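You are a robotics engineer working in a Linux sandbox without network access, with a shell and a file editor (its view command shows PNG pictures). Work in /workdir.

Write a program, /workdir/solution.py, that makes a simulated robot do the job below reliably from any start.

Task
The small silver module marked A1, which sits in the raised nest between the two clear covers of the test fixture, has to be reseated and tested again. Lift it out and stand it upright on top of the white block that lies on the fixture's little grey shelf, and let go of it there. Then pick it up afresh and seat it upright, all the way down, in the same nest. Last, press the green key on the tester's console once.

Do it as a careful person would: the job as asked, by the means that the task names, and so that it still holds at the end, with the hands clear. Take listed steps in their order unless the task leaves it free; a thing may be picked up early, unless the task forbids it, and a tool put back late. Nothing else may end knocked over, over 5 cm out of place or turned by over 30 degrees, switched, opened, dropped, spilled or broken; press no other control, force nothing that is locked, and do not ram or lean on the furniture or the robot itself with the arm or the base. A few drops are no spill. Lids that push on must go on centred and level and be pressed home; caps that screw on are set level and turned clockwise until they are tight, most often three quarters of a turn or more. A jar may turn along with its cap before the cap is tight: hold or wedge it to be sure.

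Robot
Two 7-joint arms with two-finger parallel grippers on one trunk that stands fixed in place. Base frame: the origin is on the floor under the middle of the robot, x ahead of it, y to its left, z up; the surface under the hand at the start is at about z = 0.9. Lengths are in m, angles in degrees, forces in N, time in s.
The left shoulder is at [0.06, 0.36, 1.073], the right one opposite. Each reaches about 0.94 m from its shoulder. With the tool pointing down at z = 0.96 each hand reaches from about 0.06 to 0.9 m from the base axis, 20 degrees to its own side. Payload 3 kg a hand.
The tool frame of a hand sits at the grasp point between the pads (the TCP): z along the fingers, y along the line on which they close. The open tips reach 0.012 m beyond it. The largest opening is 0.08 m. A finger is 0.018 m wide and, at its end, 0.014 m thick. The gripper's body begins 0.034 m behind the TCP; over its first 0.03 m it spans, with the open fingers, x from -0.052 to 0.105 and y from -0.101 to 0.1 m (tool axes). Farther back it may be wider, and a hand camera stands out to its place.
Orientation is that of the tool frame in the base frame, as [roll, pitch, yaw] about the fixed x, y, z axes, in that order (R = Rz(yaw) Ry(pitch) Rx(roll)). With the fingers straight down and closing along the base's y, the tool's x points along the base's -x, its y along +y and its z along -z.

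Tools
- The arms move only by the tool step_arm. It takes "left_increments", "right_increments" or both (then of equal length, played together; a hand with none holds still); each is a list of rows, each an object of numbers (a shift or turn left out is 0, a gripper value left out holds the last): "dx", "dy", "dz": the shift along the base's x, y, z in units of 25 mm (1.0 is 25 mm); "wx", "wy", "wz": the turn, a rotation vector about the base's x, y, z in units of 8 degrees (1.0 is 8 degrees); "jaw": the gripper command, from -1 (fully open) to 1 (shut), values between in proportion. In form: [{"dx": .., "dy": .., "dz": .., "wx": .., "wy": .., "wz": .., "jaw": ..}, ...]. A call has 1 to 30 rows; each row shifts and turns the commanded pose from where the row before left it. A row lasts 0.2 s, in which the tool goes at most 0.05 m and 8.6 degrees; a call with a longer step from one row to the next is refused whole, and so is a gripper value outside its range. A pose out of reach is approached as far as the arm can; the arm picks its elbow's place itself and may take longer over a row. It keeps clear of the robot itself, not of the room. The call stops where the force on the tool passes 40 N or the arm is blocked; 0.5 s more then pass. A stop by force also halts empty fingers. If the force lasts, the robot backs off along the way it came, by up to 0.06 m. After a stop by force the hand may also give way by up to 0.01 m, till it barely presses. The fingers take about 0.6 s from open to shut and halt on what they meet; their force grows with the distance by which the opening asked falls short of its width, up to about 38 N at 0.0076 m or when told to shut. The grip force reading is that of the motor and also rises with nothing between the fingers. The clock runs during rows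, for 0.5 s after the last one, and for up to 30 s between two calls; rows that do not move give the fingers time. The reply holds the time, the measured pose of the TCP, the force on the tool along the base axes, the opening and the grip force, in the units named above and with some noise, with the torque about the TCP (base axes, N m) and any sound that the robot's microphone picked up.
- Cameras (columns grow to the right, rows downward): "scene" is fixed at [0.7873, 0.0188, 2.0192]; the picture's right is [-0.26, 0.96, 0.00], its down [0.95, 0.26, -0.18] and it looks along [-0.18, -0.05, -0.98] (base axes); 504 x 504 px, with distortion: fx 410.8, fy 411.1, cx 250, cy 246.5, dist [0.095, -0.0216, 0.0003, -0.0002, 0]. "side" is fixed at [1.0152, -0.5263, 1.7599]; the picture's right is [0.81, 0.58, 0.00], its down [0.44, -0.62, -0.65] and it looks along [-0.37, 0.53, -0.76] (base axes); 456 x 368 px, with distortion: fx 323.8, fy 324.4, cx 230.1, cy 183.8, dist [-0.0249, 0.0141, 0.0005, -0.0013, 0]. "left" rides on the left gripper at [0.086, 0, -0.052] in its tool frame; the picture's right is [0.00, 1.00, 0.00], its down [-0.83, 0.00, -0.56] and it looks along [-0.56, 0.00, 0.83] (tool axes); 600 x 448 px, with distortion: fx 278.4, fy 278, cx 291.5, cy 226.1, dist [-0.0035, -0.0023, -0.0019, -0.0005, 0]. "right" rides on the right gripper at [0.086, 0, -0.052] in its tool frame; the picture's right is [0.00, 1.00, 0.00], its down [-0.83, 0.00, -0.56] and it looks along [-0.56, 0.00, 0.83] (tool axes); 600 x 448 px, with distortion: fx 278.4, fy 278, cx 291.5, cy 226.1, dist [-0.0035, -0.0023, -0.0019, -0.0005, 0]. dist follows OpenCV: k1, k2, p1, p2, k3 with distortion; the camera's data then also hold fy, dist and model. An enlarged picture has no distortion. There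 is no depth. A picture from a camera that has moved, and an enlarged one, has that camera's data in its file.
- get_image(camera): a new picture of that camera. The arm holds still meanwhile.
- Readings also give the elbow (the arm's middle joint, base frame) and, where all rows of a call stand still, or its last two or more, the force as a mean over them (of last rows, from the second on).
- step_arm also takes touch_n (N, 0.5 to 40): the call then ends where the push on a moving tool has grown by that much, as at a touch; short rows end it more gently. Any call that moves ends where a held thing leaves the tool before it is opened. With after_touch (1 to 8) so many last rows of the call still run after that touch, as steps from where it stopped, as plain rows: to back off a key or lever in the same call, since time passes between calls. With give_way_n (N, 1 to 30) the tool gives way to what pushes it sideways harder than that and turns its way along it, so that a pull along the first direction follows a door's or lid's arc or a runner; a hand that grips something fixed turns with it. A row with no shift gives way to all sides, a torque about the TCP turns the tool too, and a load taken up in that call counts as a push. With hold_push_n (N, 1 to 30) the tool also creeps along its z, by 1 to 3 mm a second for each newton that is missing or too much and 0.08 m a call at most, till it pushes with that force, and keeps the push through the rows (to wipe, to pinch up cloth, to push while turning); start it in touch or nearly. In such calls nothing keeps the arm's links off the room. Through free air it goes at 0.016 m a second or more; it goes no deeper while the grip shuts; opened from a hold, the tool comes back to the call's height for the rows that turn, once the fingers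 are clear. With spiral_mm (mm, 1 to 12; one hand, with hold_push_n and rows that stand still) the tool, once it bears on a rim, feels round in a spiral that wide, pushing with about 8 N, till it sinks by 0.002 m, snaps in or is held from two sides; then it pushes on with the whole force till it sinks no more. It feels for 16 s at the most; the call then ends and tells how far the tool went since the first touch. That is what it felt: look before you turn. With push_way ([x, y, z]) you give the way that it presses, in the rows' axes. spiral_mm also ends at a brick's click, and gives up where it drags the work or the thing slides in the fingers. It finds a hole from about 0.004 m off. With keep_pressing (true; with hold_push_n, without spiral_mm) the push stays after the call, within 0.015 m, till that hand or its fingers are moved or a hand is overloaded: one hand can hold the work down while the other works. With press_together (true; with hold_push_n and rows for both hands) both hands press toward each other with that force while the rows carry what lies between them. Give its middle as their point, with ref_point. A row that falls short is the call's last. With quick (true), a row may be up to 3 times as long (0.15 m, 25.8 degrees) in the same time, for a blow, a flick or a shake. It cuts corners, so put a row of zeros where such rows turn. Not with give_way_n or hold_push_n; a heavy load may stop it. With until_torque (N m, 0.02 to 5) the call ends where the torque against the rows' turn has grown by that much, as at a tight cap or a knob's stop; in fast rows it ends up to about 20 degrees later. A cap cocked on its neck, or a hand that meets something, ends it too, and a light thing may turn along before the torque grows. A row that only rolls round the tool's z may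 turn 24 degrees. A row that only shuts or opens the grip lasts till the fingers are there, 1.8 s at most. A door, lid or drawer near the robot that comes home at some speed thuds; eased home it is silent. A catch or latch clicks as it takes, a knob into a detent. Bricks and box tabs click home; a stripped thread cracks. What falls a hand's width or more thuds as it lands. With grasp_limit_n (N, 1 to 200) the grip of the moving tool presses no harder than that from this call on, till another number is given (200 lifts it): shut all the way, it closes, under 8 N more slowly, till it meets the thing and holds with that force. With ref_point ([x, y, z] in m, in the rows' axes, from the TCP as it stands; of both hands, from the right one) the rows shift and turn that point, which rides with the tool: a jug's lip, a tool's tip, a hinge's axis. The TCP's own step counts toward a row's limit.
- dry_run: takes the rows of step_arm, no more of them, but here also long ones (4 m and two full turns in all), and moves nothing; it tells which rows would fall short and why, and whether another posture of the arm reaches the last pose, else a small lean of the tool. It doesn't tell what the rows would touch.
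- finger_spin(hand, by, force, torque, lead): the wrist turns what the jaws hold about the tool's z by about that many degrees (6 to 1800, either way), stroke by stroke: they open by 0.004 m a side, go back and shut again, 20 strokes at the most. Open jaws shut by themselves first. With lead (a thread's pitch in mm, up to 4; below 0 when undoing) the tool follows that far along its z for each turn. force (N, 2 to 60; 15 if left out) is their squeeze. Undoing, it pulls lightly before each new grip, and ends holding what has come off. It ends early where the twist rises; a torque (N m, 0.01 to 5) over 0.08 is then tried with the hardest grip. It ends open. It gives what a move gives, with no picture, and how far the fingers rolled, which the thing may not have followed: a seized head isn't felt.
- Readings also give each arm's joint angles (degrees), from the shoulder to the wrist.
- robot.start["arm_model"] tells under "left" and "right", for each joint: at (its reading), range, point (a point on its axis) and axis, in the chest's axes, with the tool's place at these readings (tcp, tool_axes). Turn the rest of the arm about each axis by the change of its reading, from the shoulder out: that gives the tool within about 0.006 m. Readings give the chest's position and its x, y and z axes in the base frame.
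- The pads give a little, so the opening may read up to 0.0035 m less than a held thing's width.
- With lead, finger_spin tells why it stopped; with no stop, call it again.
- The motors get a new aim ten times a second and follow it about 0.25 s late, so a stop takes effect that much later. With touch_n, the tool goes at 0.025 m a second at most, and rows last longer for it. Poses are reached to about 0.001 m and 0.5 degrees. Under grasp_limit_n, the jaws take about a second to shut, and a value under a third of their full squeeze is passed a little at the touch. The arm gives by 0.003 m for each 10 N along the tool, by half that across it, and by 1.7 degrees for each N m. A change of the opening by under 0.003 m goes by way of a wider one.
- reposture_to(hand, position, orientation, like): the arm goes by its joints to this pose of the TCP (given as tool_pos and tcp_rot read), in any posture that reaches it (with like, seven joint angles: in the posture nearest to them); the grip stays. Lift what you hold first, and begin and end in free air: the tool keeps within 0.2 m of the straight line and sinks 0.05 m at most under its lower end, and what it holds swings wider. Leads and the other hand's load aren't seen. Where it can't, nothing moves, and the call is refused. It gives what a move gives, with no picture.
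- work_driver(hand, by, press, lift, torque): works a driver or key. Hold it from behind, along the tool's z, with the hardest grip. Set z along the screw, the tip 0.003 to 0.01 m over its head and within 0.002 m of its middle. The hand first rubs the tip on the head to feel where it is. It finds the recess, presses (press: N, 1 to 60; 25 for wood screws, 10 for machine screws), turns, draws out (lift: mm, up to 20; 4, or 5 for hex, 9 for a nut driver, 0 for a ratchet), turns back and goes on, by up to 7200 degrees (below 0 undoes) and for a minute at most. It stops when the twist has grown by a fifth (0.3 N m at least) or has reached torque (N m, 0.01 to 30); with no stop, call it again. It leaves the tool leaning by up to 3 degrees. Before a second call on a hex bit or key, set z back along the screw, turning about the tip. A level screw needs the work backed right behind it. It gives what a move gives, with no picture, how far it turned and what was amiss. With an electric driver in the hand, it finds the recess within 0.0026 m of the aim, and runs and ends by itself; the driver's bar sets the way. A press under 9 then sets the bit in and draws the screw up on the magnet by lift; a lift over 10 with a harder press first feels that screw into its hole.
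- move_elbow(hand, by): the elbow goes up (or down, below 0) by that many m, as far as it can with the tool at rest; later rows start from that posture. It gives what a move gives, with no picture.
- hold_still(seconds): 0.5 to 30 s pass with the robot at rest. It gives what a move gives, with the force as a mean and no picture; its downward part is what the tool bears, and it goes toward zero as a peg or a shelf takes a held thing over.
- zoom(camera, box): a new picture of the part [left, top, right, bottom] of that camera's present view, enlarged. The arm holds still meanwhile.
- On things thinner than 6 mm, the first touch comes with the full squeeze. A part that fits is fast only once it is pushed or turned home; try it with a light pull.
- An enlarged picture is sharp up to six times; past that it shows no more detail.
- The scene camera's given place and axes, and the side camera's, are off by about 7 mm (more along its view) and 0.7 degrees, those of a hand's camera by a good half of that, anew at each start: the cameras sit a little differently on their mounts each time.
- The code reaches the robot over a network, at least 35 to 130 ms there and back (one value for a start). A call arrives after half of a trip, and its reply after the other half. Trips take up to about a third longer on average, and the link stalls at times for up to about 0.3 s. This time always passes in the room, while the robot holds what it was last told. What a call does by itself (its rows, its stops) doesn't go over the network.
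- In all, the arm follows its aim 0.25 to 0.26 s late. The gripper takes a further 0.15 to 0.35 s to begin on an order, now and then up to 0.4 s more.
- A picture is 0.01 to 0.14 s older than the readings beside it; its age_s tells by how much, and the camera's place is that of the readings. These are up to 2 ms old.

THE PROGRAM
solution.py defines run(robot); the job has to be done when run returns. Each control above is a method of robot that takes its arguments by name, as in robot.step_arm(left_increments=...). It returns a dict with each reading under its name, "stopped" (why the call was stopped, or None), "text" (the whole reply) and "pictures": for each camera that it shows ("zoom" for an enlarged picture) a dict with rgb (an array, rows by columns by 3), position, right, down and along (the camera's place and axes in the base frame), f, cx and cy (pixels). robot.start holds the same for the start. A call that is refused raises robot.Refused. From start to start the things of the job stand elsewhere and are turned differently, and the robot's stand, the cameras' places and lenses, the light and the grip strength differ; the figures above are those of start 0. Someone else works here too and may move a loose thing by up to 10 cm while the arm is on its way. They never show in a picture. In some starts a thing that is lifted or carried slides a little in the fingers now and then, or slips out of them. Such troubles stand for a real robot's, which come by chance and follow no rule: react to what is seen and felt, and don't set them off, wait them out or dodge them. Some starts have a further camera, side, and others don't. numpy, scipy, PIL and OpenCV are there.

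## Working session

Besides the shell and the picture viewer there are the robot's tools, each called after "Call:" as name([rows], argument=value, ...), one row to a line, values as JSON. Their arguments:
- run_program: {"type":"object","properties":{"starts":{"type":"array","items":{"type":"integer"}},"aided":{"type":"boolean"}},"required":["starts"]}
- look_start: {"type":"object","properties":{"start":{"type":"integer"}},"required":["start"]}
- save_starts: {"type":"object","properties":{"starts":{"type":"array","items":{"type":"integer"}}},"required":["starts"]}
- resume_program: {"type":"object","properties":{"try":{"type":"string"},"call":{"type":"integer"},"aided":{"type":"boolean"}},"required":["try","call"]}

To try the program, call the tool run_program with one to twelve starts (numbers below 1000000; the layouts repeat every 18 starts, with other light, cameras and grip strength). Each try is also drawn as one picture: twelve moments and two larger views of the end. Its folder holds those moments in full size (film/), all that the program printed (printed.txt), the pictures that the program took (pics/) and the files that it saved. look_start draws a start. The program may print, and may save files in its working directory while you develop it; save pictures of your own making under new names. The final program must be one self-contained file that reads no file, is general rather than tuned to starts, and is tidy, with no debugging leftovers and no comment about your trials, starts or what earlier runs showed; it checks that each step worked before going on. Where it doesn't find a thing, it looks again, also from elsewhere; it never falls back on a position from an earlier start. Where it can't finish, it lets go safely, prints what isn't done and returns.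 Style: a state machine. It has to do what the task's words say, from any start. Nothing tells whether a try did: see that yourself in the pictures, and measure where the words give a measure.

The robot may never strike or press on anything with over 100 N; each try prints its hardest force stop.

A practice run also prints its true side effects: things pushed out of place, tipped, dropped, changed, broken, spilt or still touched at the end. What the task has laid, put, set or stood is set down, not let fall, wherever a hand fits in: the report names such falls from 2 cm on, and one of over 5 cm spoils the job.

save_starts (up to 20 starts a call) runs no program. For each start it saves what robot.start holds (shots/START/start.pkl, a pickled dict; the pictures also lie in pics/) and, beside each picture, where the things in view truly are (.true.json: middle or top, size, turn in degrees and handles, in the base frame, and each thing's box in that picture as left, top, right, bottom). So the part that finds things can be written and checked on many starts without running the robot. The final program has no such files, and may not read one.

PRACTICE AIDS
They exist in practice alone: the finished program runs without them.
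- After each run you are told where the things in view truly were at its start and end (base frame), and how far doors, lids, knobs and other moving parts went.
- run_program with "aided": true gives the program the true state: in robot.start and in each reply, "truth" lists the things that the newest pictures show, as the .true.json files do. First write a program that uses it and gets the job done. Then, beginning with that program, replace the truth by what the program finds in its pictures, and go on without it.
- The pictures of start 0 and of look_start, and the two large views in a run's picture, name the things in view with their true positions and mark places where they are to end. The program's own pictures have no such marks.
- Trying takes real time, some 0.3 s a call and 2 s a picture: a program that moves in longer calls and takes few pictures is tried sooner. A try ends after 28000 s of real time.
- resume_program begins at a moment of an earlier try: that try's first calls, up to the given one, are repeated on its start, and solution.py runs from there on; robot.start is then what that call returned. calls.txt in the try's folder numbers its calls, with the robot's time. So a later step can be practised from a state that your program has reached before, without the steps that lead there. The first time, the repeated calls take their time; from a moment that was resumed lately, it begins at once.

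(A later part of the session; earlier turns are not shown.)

```bash
cd /workdir && ls runs | tail -5 && cat runs/011_start0/log.txt | head -150 && cat runs/011_start0/printed.txt | head -30
```

```text
007_start8
008_start0
009_start0
010_start0
011_start0
> find_fixture t 0.0
   step left 8  [ 551.1  360.1 1252.9] [-0.  0.  0.] F [-0.1, -0.1, 0.3] op 0.0798  
   picture 0
   search [ 840.9 -324.7  958.9][-0.3 -0.  -0.5] 0.75
< find_fixture FIND_NEST 5s [ 840.9 -324.7  958.9][ 0.   0.  -0.5]
> find_nest t 0.0
   step right 13  [ 788.7 -324.2 1064.4] [  0. -17.  -0.] F [-0.5, -0.2, 0.3] op 0.0801  
   picture 1
   module [ 840.2 -326.3  954.6][-0.2  0.   0.1] 0.84
   step right 15  [ 816.6 -330.3 1043.6] [  0. -17.  89.] F [0.3, 0.0, 0.7] op 0.0801  
   picture 2
   module [ 842.8 -333.8  954.7][-0.2 -0.3 -0.1] 0.77
   step right 15  [ 806.  -334.  1038.1] [ -0. -30. 180.] F [0.2, -0.6, 0.1] op 0.0801  
   picture 3
   module [ 847.5 -332.8  958. ][-1.2 -0.   0. ] 0.79
   step right 4  [ 823.4 -332.5 1034.1] [  0. -17. 180.] F [0.1, -0.1, -0.1] op 0.0801  
   picture 4
   module [ 850.4 -333.4  957.8][-1.5  0.   0.3] 0.79
< find_nest FIND_BLOCK 14s [ 849.  -329.3  945. ][ 0.  0. -0.] mount [-4.6 -3.5 12.5][-0.4  0.5  0.3]
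> find_block t 18.9
   step right 8  [ 647.4 -200.4 1082.3] [  0. -17. 180.] F [1.1, -0.5, -0.2] op 0.0801  
   picture 5
   search [ 649.2 -179.7  969. ][ 0.2  0.3 90.2] 0.97
< find_block PLAN 5s [ 649.2 -179.7  969. ][ 0.   0.  90.2]
> plan t 22.0
< plan PICK 1s cost 3.16 pick [ -0. -17. 180.] open 0.045 esc [0. 0. 0.] put [ -0. -17. 180.] target [ 648.8 -179.7  969.5][ 0.  0. -0.]
> pick t 22.0
   step right 8  [ 827.6 -329.7 1013.7] [  0. -17. 180.] F [-0.6, 0.3, -0.4] op 0.0801  
   step right 5  [ 827.6 -329.9 1013.7] [  0. -17. 180.] F [1.0, 0.8, -0.5] op 0.0452  
   picture 6
   module [ 848.8 -328.8  944.5][-0.1  0.7  0.2] 0.75
   step right 5  [ 832.5 -327.7  994.2] [  0. -17. 180.] F [-0.1, 0.1, 0.7] op 0.0452  
   step right 3  [ 833.9 -328.6  993.9] [  0. -17. 180.] F [-0.4, 0.9, -0.3] op 0.0452  
   step right 16 {'touch_n': 6} [ 841.9 -328.4  965. ] [  0. -17. 180.] F [-0.1, -0.7, 0.3] op 0.0452  
   step right 5  [ 841.8 -329.2  965.1] [  0. -17. 180.] F [-0.6, -1.1, 0.7] op 0.0419  
   step right 5  [ 841.8 -329.2  965. ] [  0. -17. 180.] F [-0.3, -0.1, 0.5] op 0.045  
PRINT The fingers did not get the module.
   step right 8  [ 827.1 -328.5 1013.1] [  0. -17. 180.] F [-0.3, 1.1, -0.3] op 0.045  
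< pick SEARCH 9s 
> search t 41.9
   step right 5  [ 827.2 -329.4 1054. ] [  0. -17. 180.] F [0.1, 0.0, -0.7] op 0.045  
   step right 5  [ 827.2 -329.4 1054. ] [  0. -17. 180.] F [-0.1, 0.6, 0.2] op 0.0798  
   step right 4  [ 858.8 -329.4 1059. ] [  0. -10. 180.] F [-0.2, 0.5, 1.2] op 0.0798  
   picture 7
   picture 8
   module [ 792.3 -324.   934.2][156.    1.2  90.8] 0.88
   step right 5  [ 779.7 -326.3 1008.5] [  0. -17. 180.] F [0.3, 0.3, -0.4] op 0.0798  
   picture 9
   module None 
   step right 15  [ 771.5 -331.9 1005.5] [ -0. -17.  90.] F [0.6, -0.4, 0.5] op 0.0798  
   picture 10
   module None 
   step right 15  [ 762.5 -323.8 1002.2] [  0. -17.  -0.] F [-0.3, -0.5, 0.2] op 0.0798  
   picture 11
   module None 
   step right 15  [ 771.3 -313.2 1006.4] [  0. -17. -90.] F [-0.7, -0.1, 0.6] op 0.0798  
   picture 12
   module None 
   step right 41  [ 861.  -330.4 1059.7] [  0. -10. 180.] F [0.4, 0.1, 0.3] op 0.0798  
   picture 13
   picture 14
   picture 15
   module [ 792.5 -323.5  934.8][157.2   1.8  91.2] 0.86
   step right 5  [ 779.2 -323.8 1009.6] [  0. -17. 180.] F [-0.1, 0.1, -0.3] op 0.0798  
   picture 16
   module None 
   step right 15  [ 772.9 -332.9 1007.1] [ -0. -17.  90.] F [-0.5, 0.2, 0.0] op 0.0798  
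   picture 17
   module None 
   step right 15  [ 763.3 -324.2 1005. ] [ -0. -17.  -0.] F [0.8, 0.5, 0.2] op 0.0798  
   picture 18
   module None 
   step right 15  [ 772.6 -315.8 1006.8] [ -0. -17. -90.] F [-0.2, -0.2, 0.0] op 0.0798  
   picture 19
   module None 
   step right 41  [ 862.7 -330.5 1062. ] [  0. -10. 180.] F [0.1, 0.4, 0.1] op 0.0798  
   picture 20
   picture 21
   picture 22
   picture 23
   picture 24
   picture 25
   step right 15  [ 831.1 -392.7 1044.1] [ 15. -10.  91.] F [-0.2, 0.6, 0.6] op 0.0798  
   picture 26
   picture 27
   module [ 848.5 -351.8  943.8][-72.8  -1.1  -1.2] 0.75
   step right 5  [ 823.9 -349.7 1032.8] [  0. -17.  90.] F [-0.5, -0.3, 0.4] op 0.0798  
   picture 28
   module [ 848.8 -328.8  944.5][0.2 0.6 0.4] 0.8
   step right 15  [ 834.  -330.5 1045.9] [  0. -17. 180.] F [-0.7, 0.0, -1.0] op 0.0798  
   picture 29
   module [ 848.8 -328.6  945.7][1.3 0.9 0.2] 0.82
< search FIND_BLOCK 50s [ 848.7 -329.3  944.9][-0.1  0.7  0.5]
> find_block t 105.1
   step right 8  [ 648.2 -207.4 1087.4] [  0. -17. 180.] F [-0.4, 0.1, 0.4] op 0.0798  
   picture 30
   search [ 659.  -258.1  972.9][ 0.3 -0.4 90.2] 0.34
   search [ 637.5 -248.9  915.9][-0.7 -0.6  1. ] 0.42
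   step right 9  [ 638.8 -231.4 1081.7] [  0. -17. 135.] F [-0.1, 0.0, -0.8] op 0.0798  
   picture 31
   search [ 649.4 -178.5  968.8][ 0.6 -0.4 90.1] 0.98
< find_block PLAN 12s [ 649.4 -178.5  968.8][ 0.   0.  90.1]
> plan t 114.9
< plan PICK 1s cost 3.60 pick [ -0.  -1. 180.] open 0.045 esc [0. 0. 0.] put [ -0.  -2. 180.] target [ 649.1 -178.5  969.3][ 0.  0. -0.]
> pick t 114.9
   step right 9  [ 844.6 -331.5 1015.2] [  0.  -1. 181.] F [0.4, -0.3, 0.2] op 0.0798  
   step right 5  [ 844.5 -331.6 1015.2] [  0.  -1. 181.] F [-0.3, -0.5, -0.1] op 0.0448  
   picture 32
   module [ 847.6 -329.   944.2][-0.5  0.6  0.3] 0.76
   step right 5  [ 845.3 -330.7  996. ] [  0.  -1. 181.] F [0.2, -0.1, 0.7] op 0.0448  
   step right 3  [ 842.7 -329.   996.1] [  0.  -1. 181.] F [-0.2, -0.2, 0.7] op 0.0448  
   step right 15 {'touch_n': 6} [ 842.6 -328.1  965.5] [  0.  -1. 181.] F [-0.5, -0.2, 0.1] op 0.0448  
   step right 5  [ 842.9 -328.1  965.7] [  0.  -1. 181.] F [0.3, 0.0, 0.2] op 0.0243  
   step right 5  [ 841.5 -327.   986.8] [  0.  -1. 181.] F [-0.8, -0.8, -0.6] op 0.0243  
< pick CARRY 11s 
> carry t 132.2
   step right 18  [ 644.2 -181.8 1027.6] [  0.  -2. 180.] F [-1.1, -0.2, -1.0] op 0.0243  
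< carry STAND 5s 
> stand t 136.4
   picture 33
   module [ 648.9 -181.  1006.3][ 0.4  0.3 -0.2] 0.8
   picture 34
   search [ 661.4 -201.   972. ][-0.5  0.5 90.6] 0.47
   step right 5  [ 643.7 -180.5 1087. ] [  0.  -2. 180.] F [0.7, 0.2, -0.7] op 0.0243  
   picture 35
   search [ 663.  -258.4  970. ][-0.4 -0.5 90.1] 0.21
   search [ 649.  -103.7  917.3][-0.6 -0.5 -0.5] 0.31
   step right 5  [ 674.7 -229.8 1109. ] [  0.  -2. 180.] F [-0.1, 0.2, -0.6] op 0.0243  
   picture 36
   search [ 648.2 -179.5  968.7][-0.  -0.3 90.1] 0.95
< stand CARRY 22s [ 648.2 -179.5  968.7][ 0.   0.  90.1] held [ 4.  -0.7 21.5][-179.8   -2.2    0.3] at [ 679.4 -229.  1087.7][ 0.4  0.3 -0.2]
> carry t 147.4
   step right 8  [ 641.3 -180.8 1026.3] [ -0.  -2. 180.] F [0.1, -0.3, -0.8] op 0.0241  
< carry STAND 4s 
> stand t 152.1
   picture 37
   module [ 646.6 -180.3 1000.7][-0.4 -2.3  0.6] 0.79
   picture 38
   search [ 660.8 -201.9  970.6][ 0.7 -0.2 88.7] 0.54
   step right 5  [ 641.3 -182.  1085.8] [ -0.  -2. 180.] F [-0.8, 0.0, -0.1] op 0.024  
   picture 39
   search [ 661.8 -258.5  969.7][-0.2 -0.1 91.4] 0.22
   search [ 648.6 -104.1  916.7][-0.3 -0.5 -0.3] 0.32
   step right 5  [ 674.  -231.3 1107. ] [ -0.  -2. 180.] F [0.0, -0.1, -0.3] op 0.024  
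   picture 40
   search [ 598.1 -241.6  968.9][ 0.5  0.2 90.7] 0.13
   search [ 543.6 -238.5  917.5][-0.3 -0.5 89.9] 0.28
   step right 6  [ 594.6 -233.7 1106.4] [ -0.  -2. 180.] F [-0.4, -1.0, -0.8] op 0.024  
   picture 41
   search [ 648.5 -179.3  968.1][ 0.3 -0.5 90.2] 0.98
The fingers did not get the module.
WITHDRAW was cut short: the arm fell short
The module is reseated and the green key pressed.
```

```bash
cd /workdir && cat src/p5_job.py
```

```text
# ---------------------------------------------------------------- the job

State = enum.Enum('State', 'FIND_FIXTURE FIND_NEST FIND_BLOCK PLAN PICK CARRY STAND SEAT LET_GO INSPECT SEARCH '
                           'FIND_KEY PRESS_KEY GIVE_UP WITHDRAW END')
VISITS = 14  # how often one state may be entered before the job is given up
WORK_AREA = np.array([0.8, -0.25, 0.95])  # the middle of what is searched for the fixture
OPEN_PLATE = np.array([-0.17, -0.01, 0])  # loads go round by this spot of the fixture, not over its handles
LEFT_LOOKOUTS = [(0.55, 0.36, 1.25), (0.62, 0.25, 1.2), (0.6, 0.52, 1.2), (0.4, 0.36, 1.2)]
SLANTS = [(0, 17), (0, 30), (0, 0), (-15, 30), (-15, 10)]  # (slant, lean) to try for a close look


def middle_of(module):
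    return place(module, MODULE.middle)


def differs(a, b, distance, degrees):
    """Whether two poses of the module are farther apart than that."""
    turned = np.degrees(Rotation.from_matrix(a[:3, :3].T @ b[:3, :3]).magnitude())
    return turned > degrees or np.linalg.norm(middle_of(a) - middle_of(b)) > distance


class Job:
    """The state machine: each state is the method of its name, which returns the next state."""

    def __init__(self, robot):
        self.robot, self.right, self.left = robot, Arm(robot, 'right'), Arm(robot, 'left')
        self.home = self.right.pose
        self.fixture = self.block = self.key = None  # the fixture's pose is also that of the seated module
        self.module = self.lost_at = None            # where the module lies, or else where it was last
        self.move = self.held = self.target = None   # the move under way
        self.failed_picks = []
        self.searched = self.stood = self.seated = self.pressed = False

    def run(self):
        state, visits = State.FIND_FIXTURE, collections.Counter()
        while state is not State.END:
            visits[state] += 1
            if visits[state] > VISITS:
                state = State.GIVE_UP
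            try:
                state = getattr(self, state.name.lower())()
            except Dropped:
                print('The module slipped out of the fingers.')
                self.module, self.lost_at = None, self.right.pose[:3, 3]
                state = State.WITHDRAW if state is State.GIVE_UP else State.SEARCH
            except (Halted, self.robot.Refused) as reason:
                print(f'{state.name} was cut short: {reason}')
                state = self.after_halt(state)
        steps = {'standing the module on the block': self.stood, 'seating the module': self.seated,
                 'pressing the green key': self.pressed}
        undone = [name for name, done in steps.items() if not done]
        print('Not done: ' + ', '.join(undone) + '.' if undone else 'The module is reseated and the green key pressed.')

    def after_halt(self, state):
        arm = self.left if state in (State.FIND_KEY, State.PRESS_KEY) else self.right
        arm.aim = arm.pose
        with contextlib.suppress(Halted, Dropped, self.robot.Refused):
            arm.move(shifted(arm.aim, 0.03 * Z), stride=0.01)
        if state is State.WITHDRAW:
            return State.END
        if state is State.GIVE_UP or self.pressed:
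            return State.WITHDRAW
        if self.right.holding:
            return State.CARRY
        if state is State.PICK:
            self.failed_picks.append(self.move.pick)
        if state in (State.PICK, State.CARRY, State.STAND, State.SEAT, State.LET_GO):
            self.lost_at = self.right.pose[:3, 3]
            return State.SEARCH
        return State.FIND_KEY if state is State.PRESS_KEY else state

    # -- getting about and looking

    def way_to(self, goal, margin):
        """A free way for the empty right hand, or None."""
        room, corners = Room(self.fixture, self.block, self.module), hand_corners(self.right.read('opening'))
        if room.is_free(corners, [self.right.aim, goal], margin):
            return [goal]
        return room.route(corners, self.right.aim, goal, margin)

    def face(self, spot, distance, yaw, slants=SLANTS, margin=0.02):
        """Bring the right camera to look at a spot from one side; returns whether it could."""
        room, corners = Room(self.fixture, self.block, self.module), hand_corners(OPEN)
        for slant, lean in slants:
            goal = self.right.vantage(spot, distance, heading(self.fixture) + yaw, slant, lean)
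            way = room.clearance(corners, goal, goal) > margin and self.way_to(goal, margin)
            if way and self.right.reaches(way):
                self.right.move(*way)
                return True
        return False

    def look_for_module(self, guess, width=0.08):
        """A close view of where the module should be, and its pose in that view or None."""
        spot = middle_of(guess)
        view = self.right.look(spot, width, Room(self.fixture, self.block).near(spot))
        return view, find_module(view, spot, guess)

    def look_for_block(self, hiding=(), heights=(SHELF_TOP,)):
        """Look over the shelf from where the hand is; returns whether the block was found."""
        spot = place(self.fixture, SHELF_MIDDLE)
        view = self.right.look(spot, 0.3, hiding)
        for height in heights:
            reach = 55 if height == SHELF_TOP else 130
            guesses = [self.fixture @ frame((*SHELF_MIDDLE[:2], (height + 18.5) * MM), turn(Z, yaw))
                       for yaw in range(0, 180, 30)]
            block, share = search(BLOCK, [view], guesses, spread(reach, 0.5, 16, 1.5), 0.7 * MM)
            if share > 0.75 and len(BLOCK.visible(block, view)) > 60:
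                self.block = levelled(block)
                return True
        return False

    def feel_held(self):
        """Measure how the module sits in the fingers; returns whether it could be seen."""
        guess = self.right.pose @ self.held
        view, seen = self.look_for_module(guess, 0.07)
        if seen is None:
            seen, share = search(MODULE, [view], [guess], spread(6, 12, 12), 0.5 * MM)
            if share < 0.65:
                self.right.step([{}])
                return False
        self.held = np.linalg.inv(self.right.pose) @ seen
        return True

    # -- the states

    def find_fixture(self):
        self.left.move(frame(LEFT_LOOKOUTS[0], DOWN))
        guesses = [frame(WORK_AREA, turn(Z, yaw)) for yaw in (0, -20, 20)]
        for shift in ((0, 0, 0), (0.05, -0.1, 0), (0.05, 0.08, 0), (-0.08, 0, 0.05)):
            if any(shift):
                self.right.move(shifted(self.home, shift))
            view = self.right.picture(self.right.lens.centre, np.inf)
            fixture, share = search(FIXTURE, [view], guesses, spread(200, 0.3, 10, 10), 2 * MM, 16000)
            if share > 0.55:
                self.fixture = levelled(fixture)
                return State.FIND_NEST
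        print('The test fixture is not to be seen.')
        return State.GIVE_UP

    def find_nest(self):
        """Measure the seated module from several sides, which also shows how the camera sits on its mount."""
        views, poses = [], []
        for yaw, distance, slants in ((0, 0.19, SLANTS), (90, 0.16, SLANTS), (180, 0.16, SLANTS[1:]),
                                      (180, 0.145, SLANTS), (135, 0.16, SLANTS), (45, 0.16, SLANTS)):
            guess = poses[-1] if poses else self.fixture
            if len(poses) < 4 and self.face(middle_of(guess), distance, yaw, slants, 0.012):
                view, seen = self.look_for_module(guess, 0.085 if poses else 0.12)
                if seen is not None and not differs(seen, self.fixture, 0.04, 15):
                    views.append(view)
                    poses.append(seen)
        if len(poses) < 3:
            print('Module A1 is not to be seen in its nest.')
            return State.GIVE_UP
        self.fixture = self.module = levelled(calibrate(MODULE, views, poses))
        return State.FIND_BLOCK

    def find_block(self):
        for yaw in (180, 135, 90, 0):
            if self.face(place(self.fixture, SHELF_MIDDLE), 0.22, yaw):
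                hiding = [] if self.module is None else [MODULE_BOX.at(self.module)]
                if self.look_for_block(hiding, (SHELF_TOP, PLATE_TOP)):
                    return State.PLAN
        print('The white block is not to be seen.')
        return State.GIVE_UP

    def plan(self):
        """Choose the best move that the arm can make from where the module lies."""
        targets = block_targets(self.fixture, self.block)
        if self.stood or angle(self.module[:3, 2], Z) > 20:
            targets = [(cost, target) for cost, target in targets if differs(target, self.module, 0.03, 20)]
        out_of_reach = []
        for move in moves(Room(self.fixture, self.block), self.module, targets, self.fixture if self.stood else None):
            put = move.target @ np.linalg.inv(move.grip.held)
            if (any(not differs(move.pick, pick, 0.004, 8) for pick in self.failed_picks)
                    or any(not differs(tool, far, 0.025, 8) for tool in (move.pick, put) for far in out_of_reach)):
                continue
            way = self.way_to(backed(move.pick, APPROACH), 0.004)
            there = way and way + [move.pick, shifted(move.pick, 0.06 * Z)]
            if there and self.right.reaches(there + [shifted(put, 0.06 * Z), put]):
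                self.move = move
                return State.PICK
            out_of_reach.append(put if there and self.right.reaches(there) else move.pick)
        print('The hand cannot get at the module where it lies.')
        return State.GIVE_UP

    def pick(self):
        move, arm = self.move, self.right
        arm.move(*self.way_to(backed(move.pick, APPROACH), 0.004))
        arm.set_jaws(move.opening)
        _, seen = self.look_for_module(self.module)
        if seen is None and not self.searched:
            self.module, self.lost_at = None, middle_of(self.module)
            return State.SEARCH
        if seen is not None and differs(seen, self.module, 0.004, 8):
            self.module = seen
            return State.PLAN
        pick = move.pick if seen is None else shifted(move.pick, middle_of(seen) - middle_of(self.module))
        arm.settle(backed(pick, APPROACH * 0.6))
        if not arm.feel((pick - backed(pick, APPROACH * 0.6))[:3, 3], 6):
            arm.set_jaws(0)
            if -0.005 < arm.read('opening') - move.grip.width < 0.009:
                arm.holding, self.module, self.held, self.target = True, None, move.grip.held, move.target
                freed = shifted(arm.aim, move.escape + np.linalg.norm(move.escape) / 10 * Z)
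                arm.move(*[freed] * any(move.escape), shifted(freed, 0.02 * Z), stride=0.01)
                return State.CARRY
            arm.set_jaws(move.opening)
        print('The fingers did not get the module.')
        self.failed_picks.append(move.pick)
        arm.move(backed(arm.aim, APPROACH), stride=0.01)
        self.module, self.lost_at = None, middle_of(self.module)
        return State.SEARCH

    def carry(self):
        arm, to_nest = self.right, self.target is self.fixture
        goal = shifted(self.target, (0.026 if to_nest else 0.035) * Z) @ np.linalg.inv(self.held)
        ends = place(np.linalg.inv(self.fixture), [arm.aim[:3, 3], goal[:3, 3]])
        via = []
        if ends[:, 0].max() > -0.1 and ends[:, 0].min() < -0.1 and ends[:, 1].max() > 0.04:
            via = [frame(place(self.fixture, OPEN_PLATE), tool_axes(*(bearing(arm.aim) + bearing(goal)) / 2))]
        corners = hand_corners(arm.read('opening'), self.held)
        way = Room(self.fixture, self.block).route(corners, arm.aim, goal, 0.008, via)
        if way is None:
            return State.GIVE_UP
        arm.move(*way, stride=0.025)
        return State.SEAT if to_nest else State.STAND

    def stand(self):
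        """Set the module down on the block, which is looked for again first."""
        arm, before = self.right, self.block
        self.feel_held()
        for shift in (None, (0, 0, 0.06), (0.03, -0.05, 0.02), (-0.08, 0, 0)):
            if shift:
                arm.move(shifted(arm.aim, shift), stride=0.025)
            if self.look_for_block([MODULE_BOX.at(arm.pose @ self.held)], (SHELF_TOP, PLATE_TOP)[:2 if shift else 1]):
                break
        else:
            print('The white block is no longer to be seen.')
            return State.GIVE_UP
        self.target = shifted(self.target, (self.block - before)[:3, 3])
        if shift or np.linalg.norm((self.block - before)[:2, 3]) > 0.01:
            if np.linalg.norm((self.target - arm.pose @ self.held)[:2, 3]) > 0.01:
                return State.CARRY
        tool = self.target @ np.linalg.inv(self.held)
        arm.move(shifted(tool, 0.012 * Z), stride=0.015)
        if arm.feel(-0.022 * Z, 4) and abs(arm.pose[2, 3] - tool[2, 3]) < 0.007:
            return State.LET_GO
        print('The module did not come to rest on the block.')
        arm.move(shifted(tool, 0.035 * Z), stride=0.015)
        return State.STAND

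    def seat(self):
        """Lower the module into the nest, first a little clear of its high front wall."""
        arm = self.right
        seen = self.feel_held()
        tool = self.fixture @ np.linalg.inv(self.held)
        if not (seen and can_seat(self.held) and arm.reaches([shifted(tool, 0.02 * Z), tool])):
            print('The module has to be gripped anew before it can be seated.')
            self.target = min(block_targets(self.fixture, self.block), key=lambda target: target[0])[1]
            return State.CARRY
        arm.settle(shifted(tool, 0.016 * Z + 0.6 * MM * self.fixture[:3, 0]))
        if not arm.feel(-0.009 * Z, 5):
            arm.settle(shifted(tool, 0.007 * Z))
            arm.feel(-0.012 * Z, 6)
        if arm.pose[2, 3] - tool[2, 3] > 0.002:
            arm.step([{}] * 5, hold_push_n=10, spiral_mm=3, push_way=[0, 0, -1])
        if arm.pose[2, 3] - tool[2, 3] < 0.002:
            return State.LET_GO
        print('The module did not go down into the nest.')
        arm.move(shifted(arm.aim, 0.01 * Z), shifted(tool, 0.026 * Z), stride=0.01)
        return State.SEAT

    def let_go(self):
        arm = self.right
        self.module, arm.holding = arm.pose @ self.held, False
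        arm.set_jaws(arm.read('opening') + 0.018)
        arm.move(backed(arm.aim, APPROACH + 0.01), stride=0.015)
        return State.INSPECT

    def inspect(self):
        """See how the module was left."""
        _, seen = self.look_for_module(self.module)
        if seen is None:
            self.module, self.lost_at = None, middle_of(self.module)
            return State.SEARCH
        self.module, self.searched, self.failed_picks = seen, False, []
        upright, on_block = angle(seen[:3, 2], Z) < 5, place(np.linalg.inv(self.block), seen[:3, 3])
        if self.target is self.fixture:
            self.seated = abs((seen - self.fixture)[2, 3]) < 1.5 * MM and not differs(seen, self.fixture, 0.003, 3.5)
        elif upright and (np.abs(on_block) < [0.03, 0.016, 0.005]).all():
            self.stood = True
        if upright:
            self.module = levelled(seen)
        return State.FIND_KEY if self.seated else State.PLAN

    def search(self):
        """Look for the module's letters round where it was last, from one side after another."""
        arm, self.module = self.right, None
        spot = np.array([*self.lost_at[:2], self.fixture[2, 3] - 0.01])
        arm.move(shifted(arm.aim, 0.04 * Z), stride=0.02)
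        arm.set_jaws(OPEN)
        tiles = sorted(itertools.product((0, -1, 1), repeat=2), key=np.linalg.norm)
        for distance, yaw in itertools.product((0.21, 0.3), (180, 90, 0, -90)):
            if not self.face(spot, distance, yaw, [(15, 10), (15, 25), (0, 17), (0, 30), (-15, 30)], 0.04):
                continue
            for tile in tiles:
                width = arm.lens.size[0] * 0.06 / distance
                view = arm.picture(arm.lens.centre + np.multiply(tile, arm.lens.size) * 0.05 / distance, width)
                for warp in read_letters(view, view.scale(spot))[:1]:
                    view = arm.look(middle_of(poses_from_letters(view, warp)[0]), 0.12)
                    if self.confirm(view, spot):
                        return State.FIND_BLOCK
        print('The module is not to be found.')
        return State.GIVE_UP

    def confirm(self, view, spot):
        """Measure a module that shows in a view more closely and from other sides; returns whether it is one."""
        view.hiding += Room(self.fixture, self.block).near(spot)
        seen, views, back = find_module(view, spot), [], self.right.aim
        if seen is None:
            return False
        self.module = seen
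        for yaw in sorted((180, 90, 0, -90), key=lambda yaw: abs(yaw - bearing(back)[2])):
            if len(views) < 2 and self.face(middle_of(self.module), 0.17, yaw):
                view, seen = self.look_for_module(self.module, 0.09)
                if seen is not None:
                    views.append(view)
                    self.module, _ = fit(MODULE, views, seen, spread(5, 10, 10), 1.5 * MM)
        if not views:
            self.module = None
            self.right.move(*self.way_to(back, 0.02))
        self.searched = bool(views)
        return self.searched

    def find_key(self):
        self.clear_right_hand()
        arm = self.left
        arm.set_jaws(0)
        for lookout in LEFT_LOOKOUTS:
            arm.move(frame(lookout, DOWN))
            key = find_key(arm.picture(arm.lens.centre, np.inf), self.fixture[2, 3] + KEY_HEIGHT)
            eyes, spots = [], []
            for yaw in () if key is None else (-70, 110):  # opposite sides, so that the mount's error cancels
                arm.move(arm.vantage(key, 0.21, yaw, lean=15))
                view = arm.look(key, 0.18)
                eyes.append(view.pose[:3, 3])
                spots.append(find_key(view, key[2]))
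            if spots and all(spot is not None for spot in spots):
                self.key = crossing(eyes, spots)
                if np.linalg.norm(self.key - key) < 0.04:
                    return State.PRESS_KEY
        print('The green key is not to be seen.')
        return State.GIVE_UP

    def press_key(self):
        arm = self.left
        above = frame(self.key + 0.042 * Z, tool_axes(0, -10, 0))
        arm.move(shifted(above, 0.07 * Z), above)
        for _ in range(3):  # one press, held on until the key is down
            arm.step([{}] * 14, hold_push_n=7, push_way=[0, 0, -1])
            self.pressed = self.pressed or 'click' in arm.reply['text']
            if arm.read('force')[2] > 4.5:
                break
        arm.move(shifted(above, 0.07 * Z))
        if not self.pressed:
            print('The green key gave no click.')
        return State.WITHDRAW

    def give_up(self):
        """Set down what is held, and open the hand."""
        arm = self.right
        if arm.holding:
            arm.feel(-0.15 * Z, 4)
            arm.holding = False
            arm.set_jaws(arm.read('opening') + 0.018)
            arm.move(backed(arm.aim, APPROACH), stride=0.015)
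        return State.WITHDRAW

    def withdraw(self):
        self.clear_right_hand()
        self.left.move(raised(self.left.aim, 1.15), frame(LEFT_LOOKOUTS[0], DOWN))
        return State.END

    def clear_right_hand(self):
        if differs(self.right.aim, self.home, 0.01, 5):
            self.right.move(*(self.fixture is not None and self.way_to(self.home, 0.01) or [self.home]))


def run(robot):
    Job(robot).run()
```

```bash
cd /workdir && cat src/p4_motion.py && cat dev/trace.py
```

```text
# ---------------------------------------------------------------- moving

DOWN = np.diag([-1.0, 1.0, -1.0])  # the tool's axes with the fingers straight down
OPEN = 0.08


class Halted(Exception):
    """A move ended short of its goal."""


class Dropped(Exception):
    """The module has left the fingers."""


def tool_axes(lean_x, lean_y, yaw):
    """The fingers turned by `yaw` about the vertical, then leaned about the base's x and y (degrees)."""
    return turn([lean_x, lean_y, 0], 1) @ turn(Z, yaw) @ DOWN


def bearing(pose):
    """The inverse of tool_axes, with the yaw in the range that the wrist can turn through."""
    lean = unit(np.cross(-Z, pose[:3, 2])) * angle(-Z, pose[:3, 2])
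    yaw = heading(turn(lean, -1) @ pose[:3, :3] @ DOWN)
    return np.array([lean[0], lean[1], (yaw + 120) % 360 - 120])


def between(start, goal, stride, swing):
    """Poses on the way from start to goal, at most `stride` (m) and `swing` (degrees) apart."""
    a, b = bearing(start), bearing(goal)
    shift = goal[:3, 3] - start[:3, 3]
    count = int(np.ceil(max(np.linalg.norm(shift) / stride, np.linalg.norm(b - a) / swing, 0.5)))
    return [frame(start[:3, 3] + share * shift, tool_axes(*a + share * (b - a)))
            for share in np.arange(1, count + 1) / count]


def backed(pose, distance):
    return pose @ frame(-distance * Z)


def raised(pose, height):
    """The pose at that height, unless it is higher."""
    return shifted(pose, max(height - pose[2, 3], 0) * Z)


class Arm:
    """One arm with its hand and camera."""

    def __init__(self, robot, side):
        self.robot, self.side, self.reply, self.camera = robot, side, robot.start, Camera()
        self.aim = self.pose  # rows count from the pose last commanded, not from the one reached
        self.holding = False
        self.lens = View(robot.start['pictures'][side], self.camera)
        self.eye = np.linalg.inv(self.pose) @ self.lens.given

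    def read(self, name):
        return self.reply[f'{self.side}_{name}']

    @property
    def pose(self):
        return frame(self.read('tool_pos'), Rotation.from_euler('xyz', self.read('tcp_rot'), degrees=True).as_matrix())

    def rows(self, path, stride, swing):
        poses = [self.aim]
        for goal in path:
            poses += between(poses[-1], goal, stride, swing)
        steps = [np.concatenate([(b - a)[:3, 3] / 0.025,
                                 Rotation.from_matrix(b[:3, :3] @ a[:3, :3].T).as_rotvec(degrees=True) / 8])
                 for a, b in zip(poses, poses[1:])]
        return [dict(zip(('dx', 'dy', 'dz', 'wx', 'wy', 'wz'), map(float, step))) for step in steps]

    def reaches(self, path):
        try:
            reply = self.robot.dry_run(**{f'{self.side}_increments': self.rows(path, 1.0, 40)})
        except self.robot.Refused:
            return False
        return 'would fall short' not in reply['text']

    def step(self, rows, **options):
        """Play rows; returns why they were stopped, or None."""
        for first in range(0, len(rows), 30):
            self.reply = self.robot.step_arm(**{f'{self.side}_increments': rows[first:first + 30]}, **options)
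            if self.reply['stopped'] or 'hold_push_n' in options:
                self.aim = self.pose
            if self.holding and (self.read('opening') < 0.012 or 'left the tool' in str(self.reply['stopped'])):
                self.holding = False
                raise Dropped
            if self.reply['stopped']:
                break
        return self.reply['stopped']

    def move(self, *path, stride=0.04, **options):
        """Go through the poses; with touch_n, returns whether a touch ended the move."""
        rows = self.rows(path, stride, 7) + [{}] * (0 if 'touch_n' in options else 2)
        self.aim = path[-1]
        stopped = self.step(rows, **options)
        if 'touch_n' not in options and (stopped or np.linalg.norm((self.pose - path[-1])[:3, 3]) > 0.008):
            self.aim = self.pose
            raise Halted(stopped or 'the arm fell short')
        return bool(stopped)

    def settle(self, goal):
        """Go to a pose nearby as exactly as the joints allow."""
        self.move(goal, stride=0.01)
        for _ in range(3):
            off = (goal - self.pose)[:3, 3]
            if np.abs(off[:2]).max() < 0.4 * MM:
                break
            self.move(shifted(self.aim, 0.8 * off))

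    def feel(self, shift, force):
        """Go by a shift slowly, till the hand meets something."""
        return self.move(shifted(self.aim, shift), stride=0.002, touch_n=force)

    def set_jaws(self, opening):
        self.step([{'jaw': float(1 - 2 * min(opening, OPEN) / OPEN)}] + [{}] * 4)

    def picture(self, middle, width, hiding=()):
        """A view of the part of the camera's picture that is `width` px wide about `middle`."""
        half = self.lens.size / 2 * np.clip(width / self.lens.size[0], 1 / 6, 1)
        middle = np.clip(middle, half, self.lens.size - half)
        reply = self.robot.zoom(camera=self.side, box=[int(round(v)) for v in (*middle - half, *middle + half)])
        fingers = [solid.at(self.pose) for solid in hand_solids(self.read('opening'))[:4]]
        return View(reply['pictures']['zoom'], self.camera, fingers + list(hiding))

    def look(self, spot, width, hiding=()):
        """A view that is `width` m wide about a spot."""
        local = place(np.linalg.inv(self.pose @ self.eye @ self.camera.mount), spot)
        return self.picture(self.lens.pixels(local), width * self.lens.f / max(local[2], 0.02), hiding)

    def vantage(self, spot, distance, yaw, slant=0, lean=0):
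        """The pose from which the camera looks at a spot, `slant` more obliquely than usual and leaning forward."""
        axes = turn(Y, -lean) @ turn(Z, yaw) @ tool_axes(0, -slant, 0)
        return frame(spot - axes @ place(self.eye, distance * Z), axes)


def hand_corners(opening, held=None):
    """The corners of a hand's solids in tool axes, with those of the module if it is held in that pose."""
    return _hand_corners(round(opening, 3)) if held is None else np.concatenate(
        [_hand_corners(round(opening, 3)), [place(held, MODULE_BOX.corners)]])


@functools.lru_cache(None)
def _hand_corners(opening):
    return np.array([solid.corners for solid in hand_solids(opening)])


class Room:
    """What the right hand has to keep clear of."""

    def __init__(self, fixture, block=None, module=None):
        self.solids = [solid.at(fixture) for solid in OBSTACLES]
        self.ways = [*fixture[:3, :3].T]
        for solid, pose in ((BLOCK_BOX, block), (MODULE_BOX, module)):
            if pose is not None:
                self.solids.append(solid.at(pose))
                self.ways += [*pose[:3, :2].T]
        self.corners = np.array([solid.corners for solid in self.solids])

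    def near(self, spot):
        return [solid for solid in self.solids if solid.gap(spot) < 0.06]

    def clearance(self, corners, start, goal):
        """The least gap, or less, that convex bodies keep on a short straight way between two poses."""
        swept = np.concatenate([place(start, corners), place(goal, corners)], 1)
        ways = np.array([*self.ways, *start[:3, :3].T, unit((goal - start)[:3, 3])])
        first, second = np.triu_indices(len(ways), 1)
        axes = np.cross(ways[first], ways[second])
        axes = unit(axes[np.linalg.norm(axes, axis=1) > 0.05]).T
        moving, fixed = swept @ axes, self.corners @ axes
        gaps = np.maximum(moving.min(1)[:, None] - fixed.max(1), fixed.min(1) - moving.max(1)[:, None])
        return gaps.max(2).min()

    def is_free(self, corners, path, margin):
        poses = path[:1]
        for goal in path[1:]:
            poses += between(poses[-1], goal, 1.0, 15)
        return all(self.clearance(corners, a, b) > margin for a, b in zip(poses, poses[1:]))

    def route(self, corners, start, goal, margin, via=()):
        """A way from start to goal that goes up, across and down, no higher than it must; else None."""
        for height in min(start[2, 3], goal[2, 3]) + np.arange(0, 0.3, 0.005):
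            path = [raised(pose, height) for pose in (start, *via, goal)]
            if self.is_free(corners, path, margin):
                return path + [goal]
        return None


# ---------------------------------------------------------------- planning

Grip = collections.namedtuple('Grip', 'cost held width skew')  # held: the module's pose in tool axes
Move = collections.namedtuple('Move', 'cost pick opening escape grip target')
APPROACH = 0.05


def grips():
    """Ways to take the module across each pair of its faces. The first is the one that seats it."""
    found = []
    for closing, across, middle, width in ((Y, X, (-4, 0, 13.5), 25), (X, Y, (0.3, 0, 10), 40), (Z, X, (0, 0, 13.3), 27)):
        for swing, flip, depth, aside in itertools.product(range(17, 377, 15), (-1, 1), (8, 3, 13), (0, -9, 9)):
            approach = turn(closing, -swing) @ np.cross(closing, across) * (1 if closing is Y else -1)
            axes = np.column_stack([np.cross(flip * closing, approach), flip * closing, approach])
            tool = frame((middle - depth * approach + aside * axes[:, 0]) * MM, axes)
            cost = (0.6 if found else 0) + abs(depth - 8) / 20 + abs(aside) / 15 + (closing is not Y) / 5
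            found.append(Grip(cost, np.linalg.inv(tool), width * MM, np.eye(4)))
    skews = [(frame(rotation=turn(Z, twist) @ turn(X, roll)), abs(twist) / 25 + abs(roll) / 12)
             for twist in (0, -20, 20) for roll in (0, -12, 12)]
    return [grip._replace(cost=grip.cost + cost, skew=skew) for skew, cost in skews for grip in found]


GRIPS = grips()


def lean_cost(tool):
    lean = angle(tool[:3, 2], -Z)
    return np.inf if lean > 65 else (lean / 60) ** 2


def can_seat(held):
    """Whether the camera faces the back and the top of a module that is held by its sides."""
    return held[1, 1] < -0.95 and 5 < angle(held[:3, 2], -Z) < 40 and held[2, 0] > 0


def block_targets(fixture, block):
    """Poses for the module on the block, each with a cost for the moves that are still needed from there."""
    targets = []
    rests = [(np.eye(3), 3, X), (turn(X, 90), 5.2, X), (turn(X, -90), 5.2, X), (turn(Y, -90), 5.6, Y),
             (turn(Y, 90), 6.2, Y), (turn(X, 180), 7.8, X)]
    for (rest, cost, next_closing), yaw in itertools.product(rests, range(-150, 181, 30)):
        axes = turn(Z, heading(fixture) + yaw) @ rest
        corners = MODULE_BOX.corners @ axes.T
        foot = np.array([*corners.mean(0)[:2], corners[:, 2].min()])
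        targets.append((cost + angle(axes @ next_closing, fixture[:3, 0]) / 90, frame(block[:3, 3] - foot, axes)))
    return targets


def fits_target(room, held, width, target):
    """Whether the hand can bring the module down to a target, open there and draw back."""
    tool = target @ np.linalg.inv(held)
    return (room.clearance(hand_corners(width), tool, shifted(tool, APPROACH * Z)) > 0.5 * MM
            and room.clearance(hand_corners(width + 0.016), tool, backed(tool, APPROACH)) > 0.5 * MM)


def way_in_and_out(room, module, pick, grip):
    """The opening with which the hand gets to a pick, and the shift that frees the module for lifting; else None."""
    spares = (0.02, 0.012) if np.allclose(grip.skew, np.eye(4)) else (0.03, 0.022)
    opening = next((grip.width + spare for spare in spares
                    if room.clearance(hand_corners(grip.width + spare), pick, backed(pick, APPROACH)) > 1.5 * MM), None)
    if opening is None:
        return None
    core = (MODULE_BOX.corners + MODULE.middle) / 2
    load = np.concatenate([hand_corners(grip.width), [place(np.linalg.inv(pick) @ module, (core + MODULE_BOX.corners) / 2)]])
    for escape in [np.zeros(3)] + [turn(Z, yaw) @ X * far for far in (0.015, 0.035) for yaw in range(0, 360, 45)]:
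        freed = shifted(pick, escape)
        if room.is_free(load, [pick, freed, shifted(freed, 0.1 * Z)], 0.5 * MM):
            return opening, escape
    return None


def moves(room, module, targets, seat=None):
    """The moves that take the module to one of the targets, or to the seat, the best first."""
    options = []
    for grip in GRIPS:
        pick = module @ np.linalg.inv(grip.held) @ grip.skew
        if np.isfinite(lean_cost(pick)):
            options.append((grip, pick))
    targets = targets + ([] if seat is None else [(0, seat)])
    costs = np.array([cost for cost, _ in targets]) + np.array([[grip.cost + lean_cost(pick)] for grip, pick in options])
    leans = np.degrees(np.arccos(np.clip(-np.array([grip.held[2, :3] for grip, _ in options])
                                         @ np.array([target[2, :3] for _, target in targets]).T, -1, 1)))
    costs += np.where(leans > 65, np.inf, (leans / 60) ** 2)
    if seat is not None:
        costs[[not can_seat(grip.held) for grip, _ in options], -1] = np.inf
    access = functools.lru_cache(None)(lambda i: way_in_and_out(room, module, options[i][1], options[i][0]))
    for i, k in zip(*np.unravel_index(np.argsort(costs, axis=None)[:np.isfinite(costs).sum()], costs.shape)):
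        (grip, pick), target = options[i], targets[k][1]
        if access(i) and fits_target(room, grip.held, grip.width, target):
            yield Move(costs[i, k], pick, *access(i), grip, target)


# ---- development only
import builtins, pickle, time as _time
def _log(*a):
    with open('log.txt','a') as f: builtins.print(*a,file=f)
def _show(T):
    return 'None' if T is None else f"{np.round(T[:3,3]*1000,1)}{np.round(Rotation.from_matrix(T[:3,:3]).as_euler('xyz',degrees=True),1)}"
def print(*a):
    builtins.print(*a); _log('PRINT',*a)
def _wrap(name):
    f=getattr(Job,name)
    def g(self,*a,**k):
        t=_time.time(); _log('>',name,'t',self.right.reply.get('t'))
        r=f(self,*a,**k)
        extra={'find_fixture':lambda:_show(self.fixture),'find_nest':lambda:_show(self.fixture)+' mount '+_show(self.right.camera.mount),'find_block':lambda:_show(self.block),
               'plan':lambda:self.move and f'cost {self.move.cost:.2f} pick {np.round(bearing(self.move.pick))} open {self.move.opening} esc {self.move.escape} put {np.round(bearing(self.move.target@np.linalg.inv(self.move.grip.held)))} target {_show(self.move.target)}',
               'inspect':lambda:_show(self.module),'search':lambda:_show(self.module),'find_key':lambda:self.key,'stand':lambda:_show(self.block)+' held '+_show(self.held)+' at '+_show(self.right.pose@self.held),
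               'seat':lambda:'held '+_show(self.held)+' at '+_show(np.linalg.inv(self.fixture)@self.right.pose@self.held)}.get(name,lambda:'')()
        _log('<',name,r.name,f'{_time.time()-t:.0f}s',extra); return r
    setattr(Job,name,g)
for _s in State:
    if _s is not State.END: _wrap(_s.name.lower())
_step=Arm.step
def _step2(self,rows,**k):
    try: return _step(self,rows,**k)
    finally: _log('   step',self.side,len(rows),k or '',np.round(self.pose[:3,3]*1000,1),np.round(bearing(self.pose)),'F',self.read('force'),'op',self.read('opening'),self.reply['stopped'] or '',self.reply.get('heard',''))
Arm.step=_step2
_views=[]
_picture=Arm.picture
def _picture2(self,*a,**k):
    v=_picture(self,*a,**k); _views.append(dict(rgb=v.rgb,given=v.given,mount=self.camera.mount,f=v.f,centre=v.centre,hiding=[s.corners for s in v.hiding],side=self.side))
    pickle.dump(_views[-1],open(f'view{len(_views)-1:03d}.pkl','wb')); _log('   picture',len(_views)-1); return v
Arm.picture=_picture2
_fm=find_module
def find_module(view,spot,guess=None):
    r=_fm(view,spot,guess); _log('   module',_show(r),'' if r is None else round(fit(MODULE,[view],r,spread(1,1,1),0.5*MM)[1],2)); return r
_se=search
def search(shape,*a,**k):
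    r=_se(shape,*a,**k); _log('   search',_show(r[0]),round(r[1],2)); return r
```

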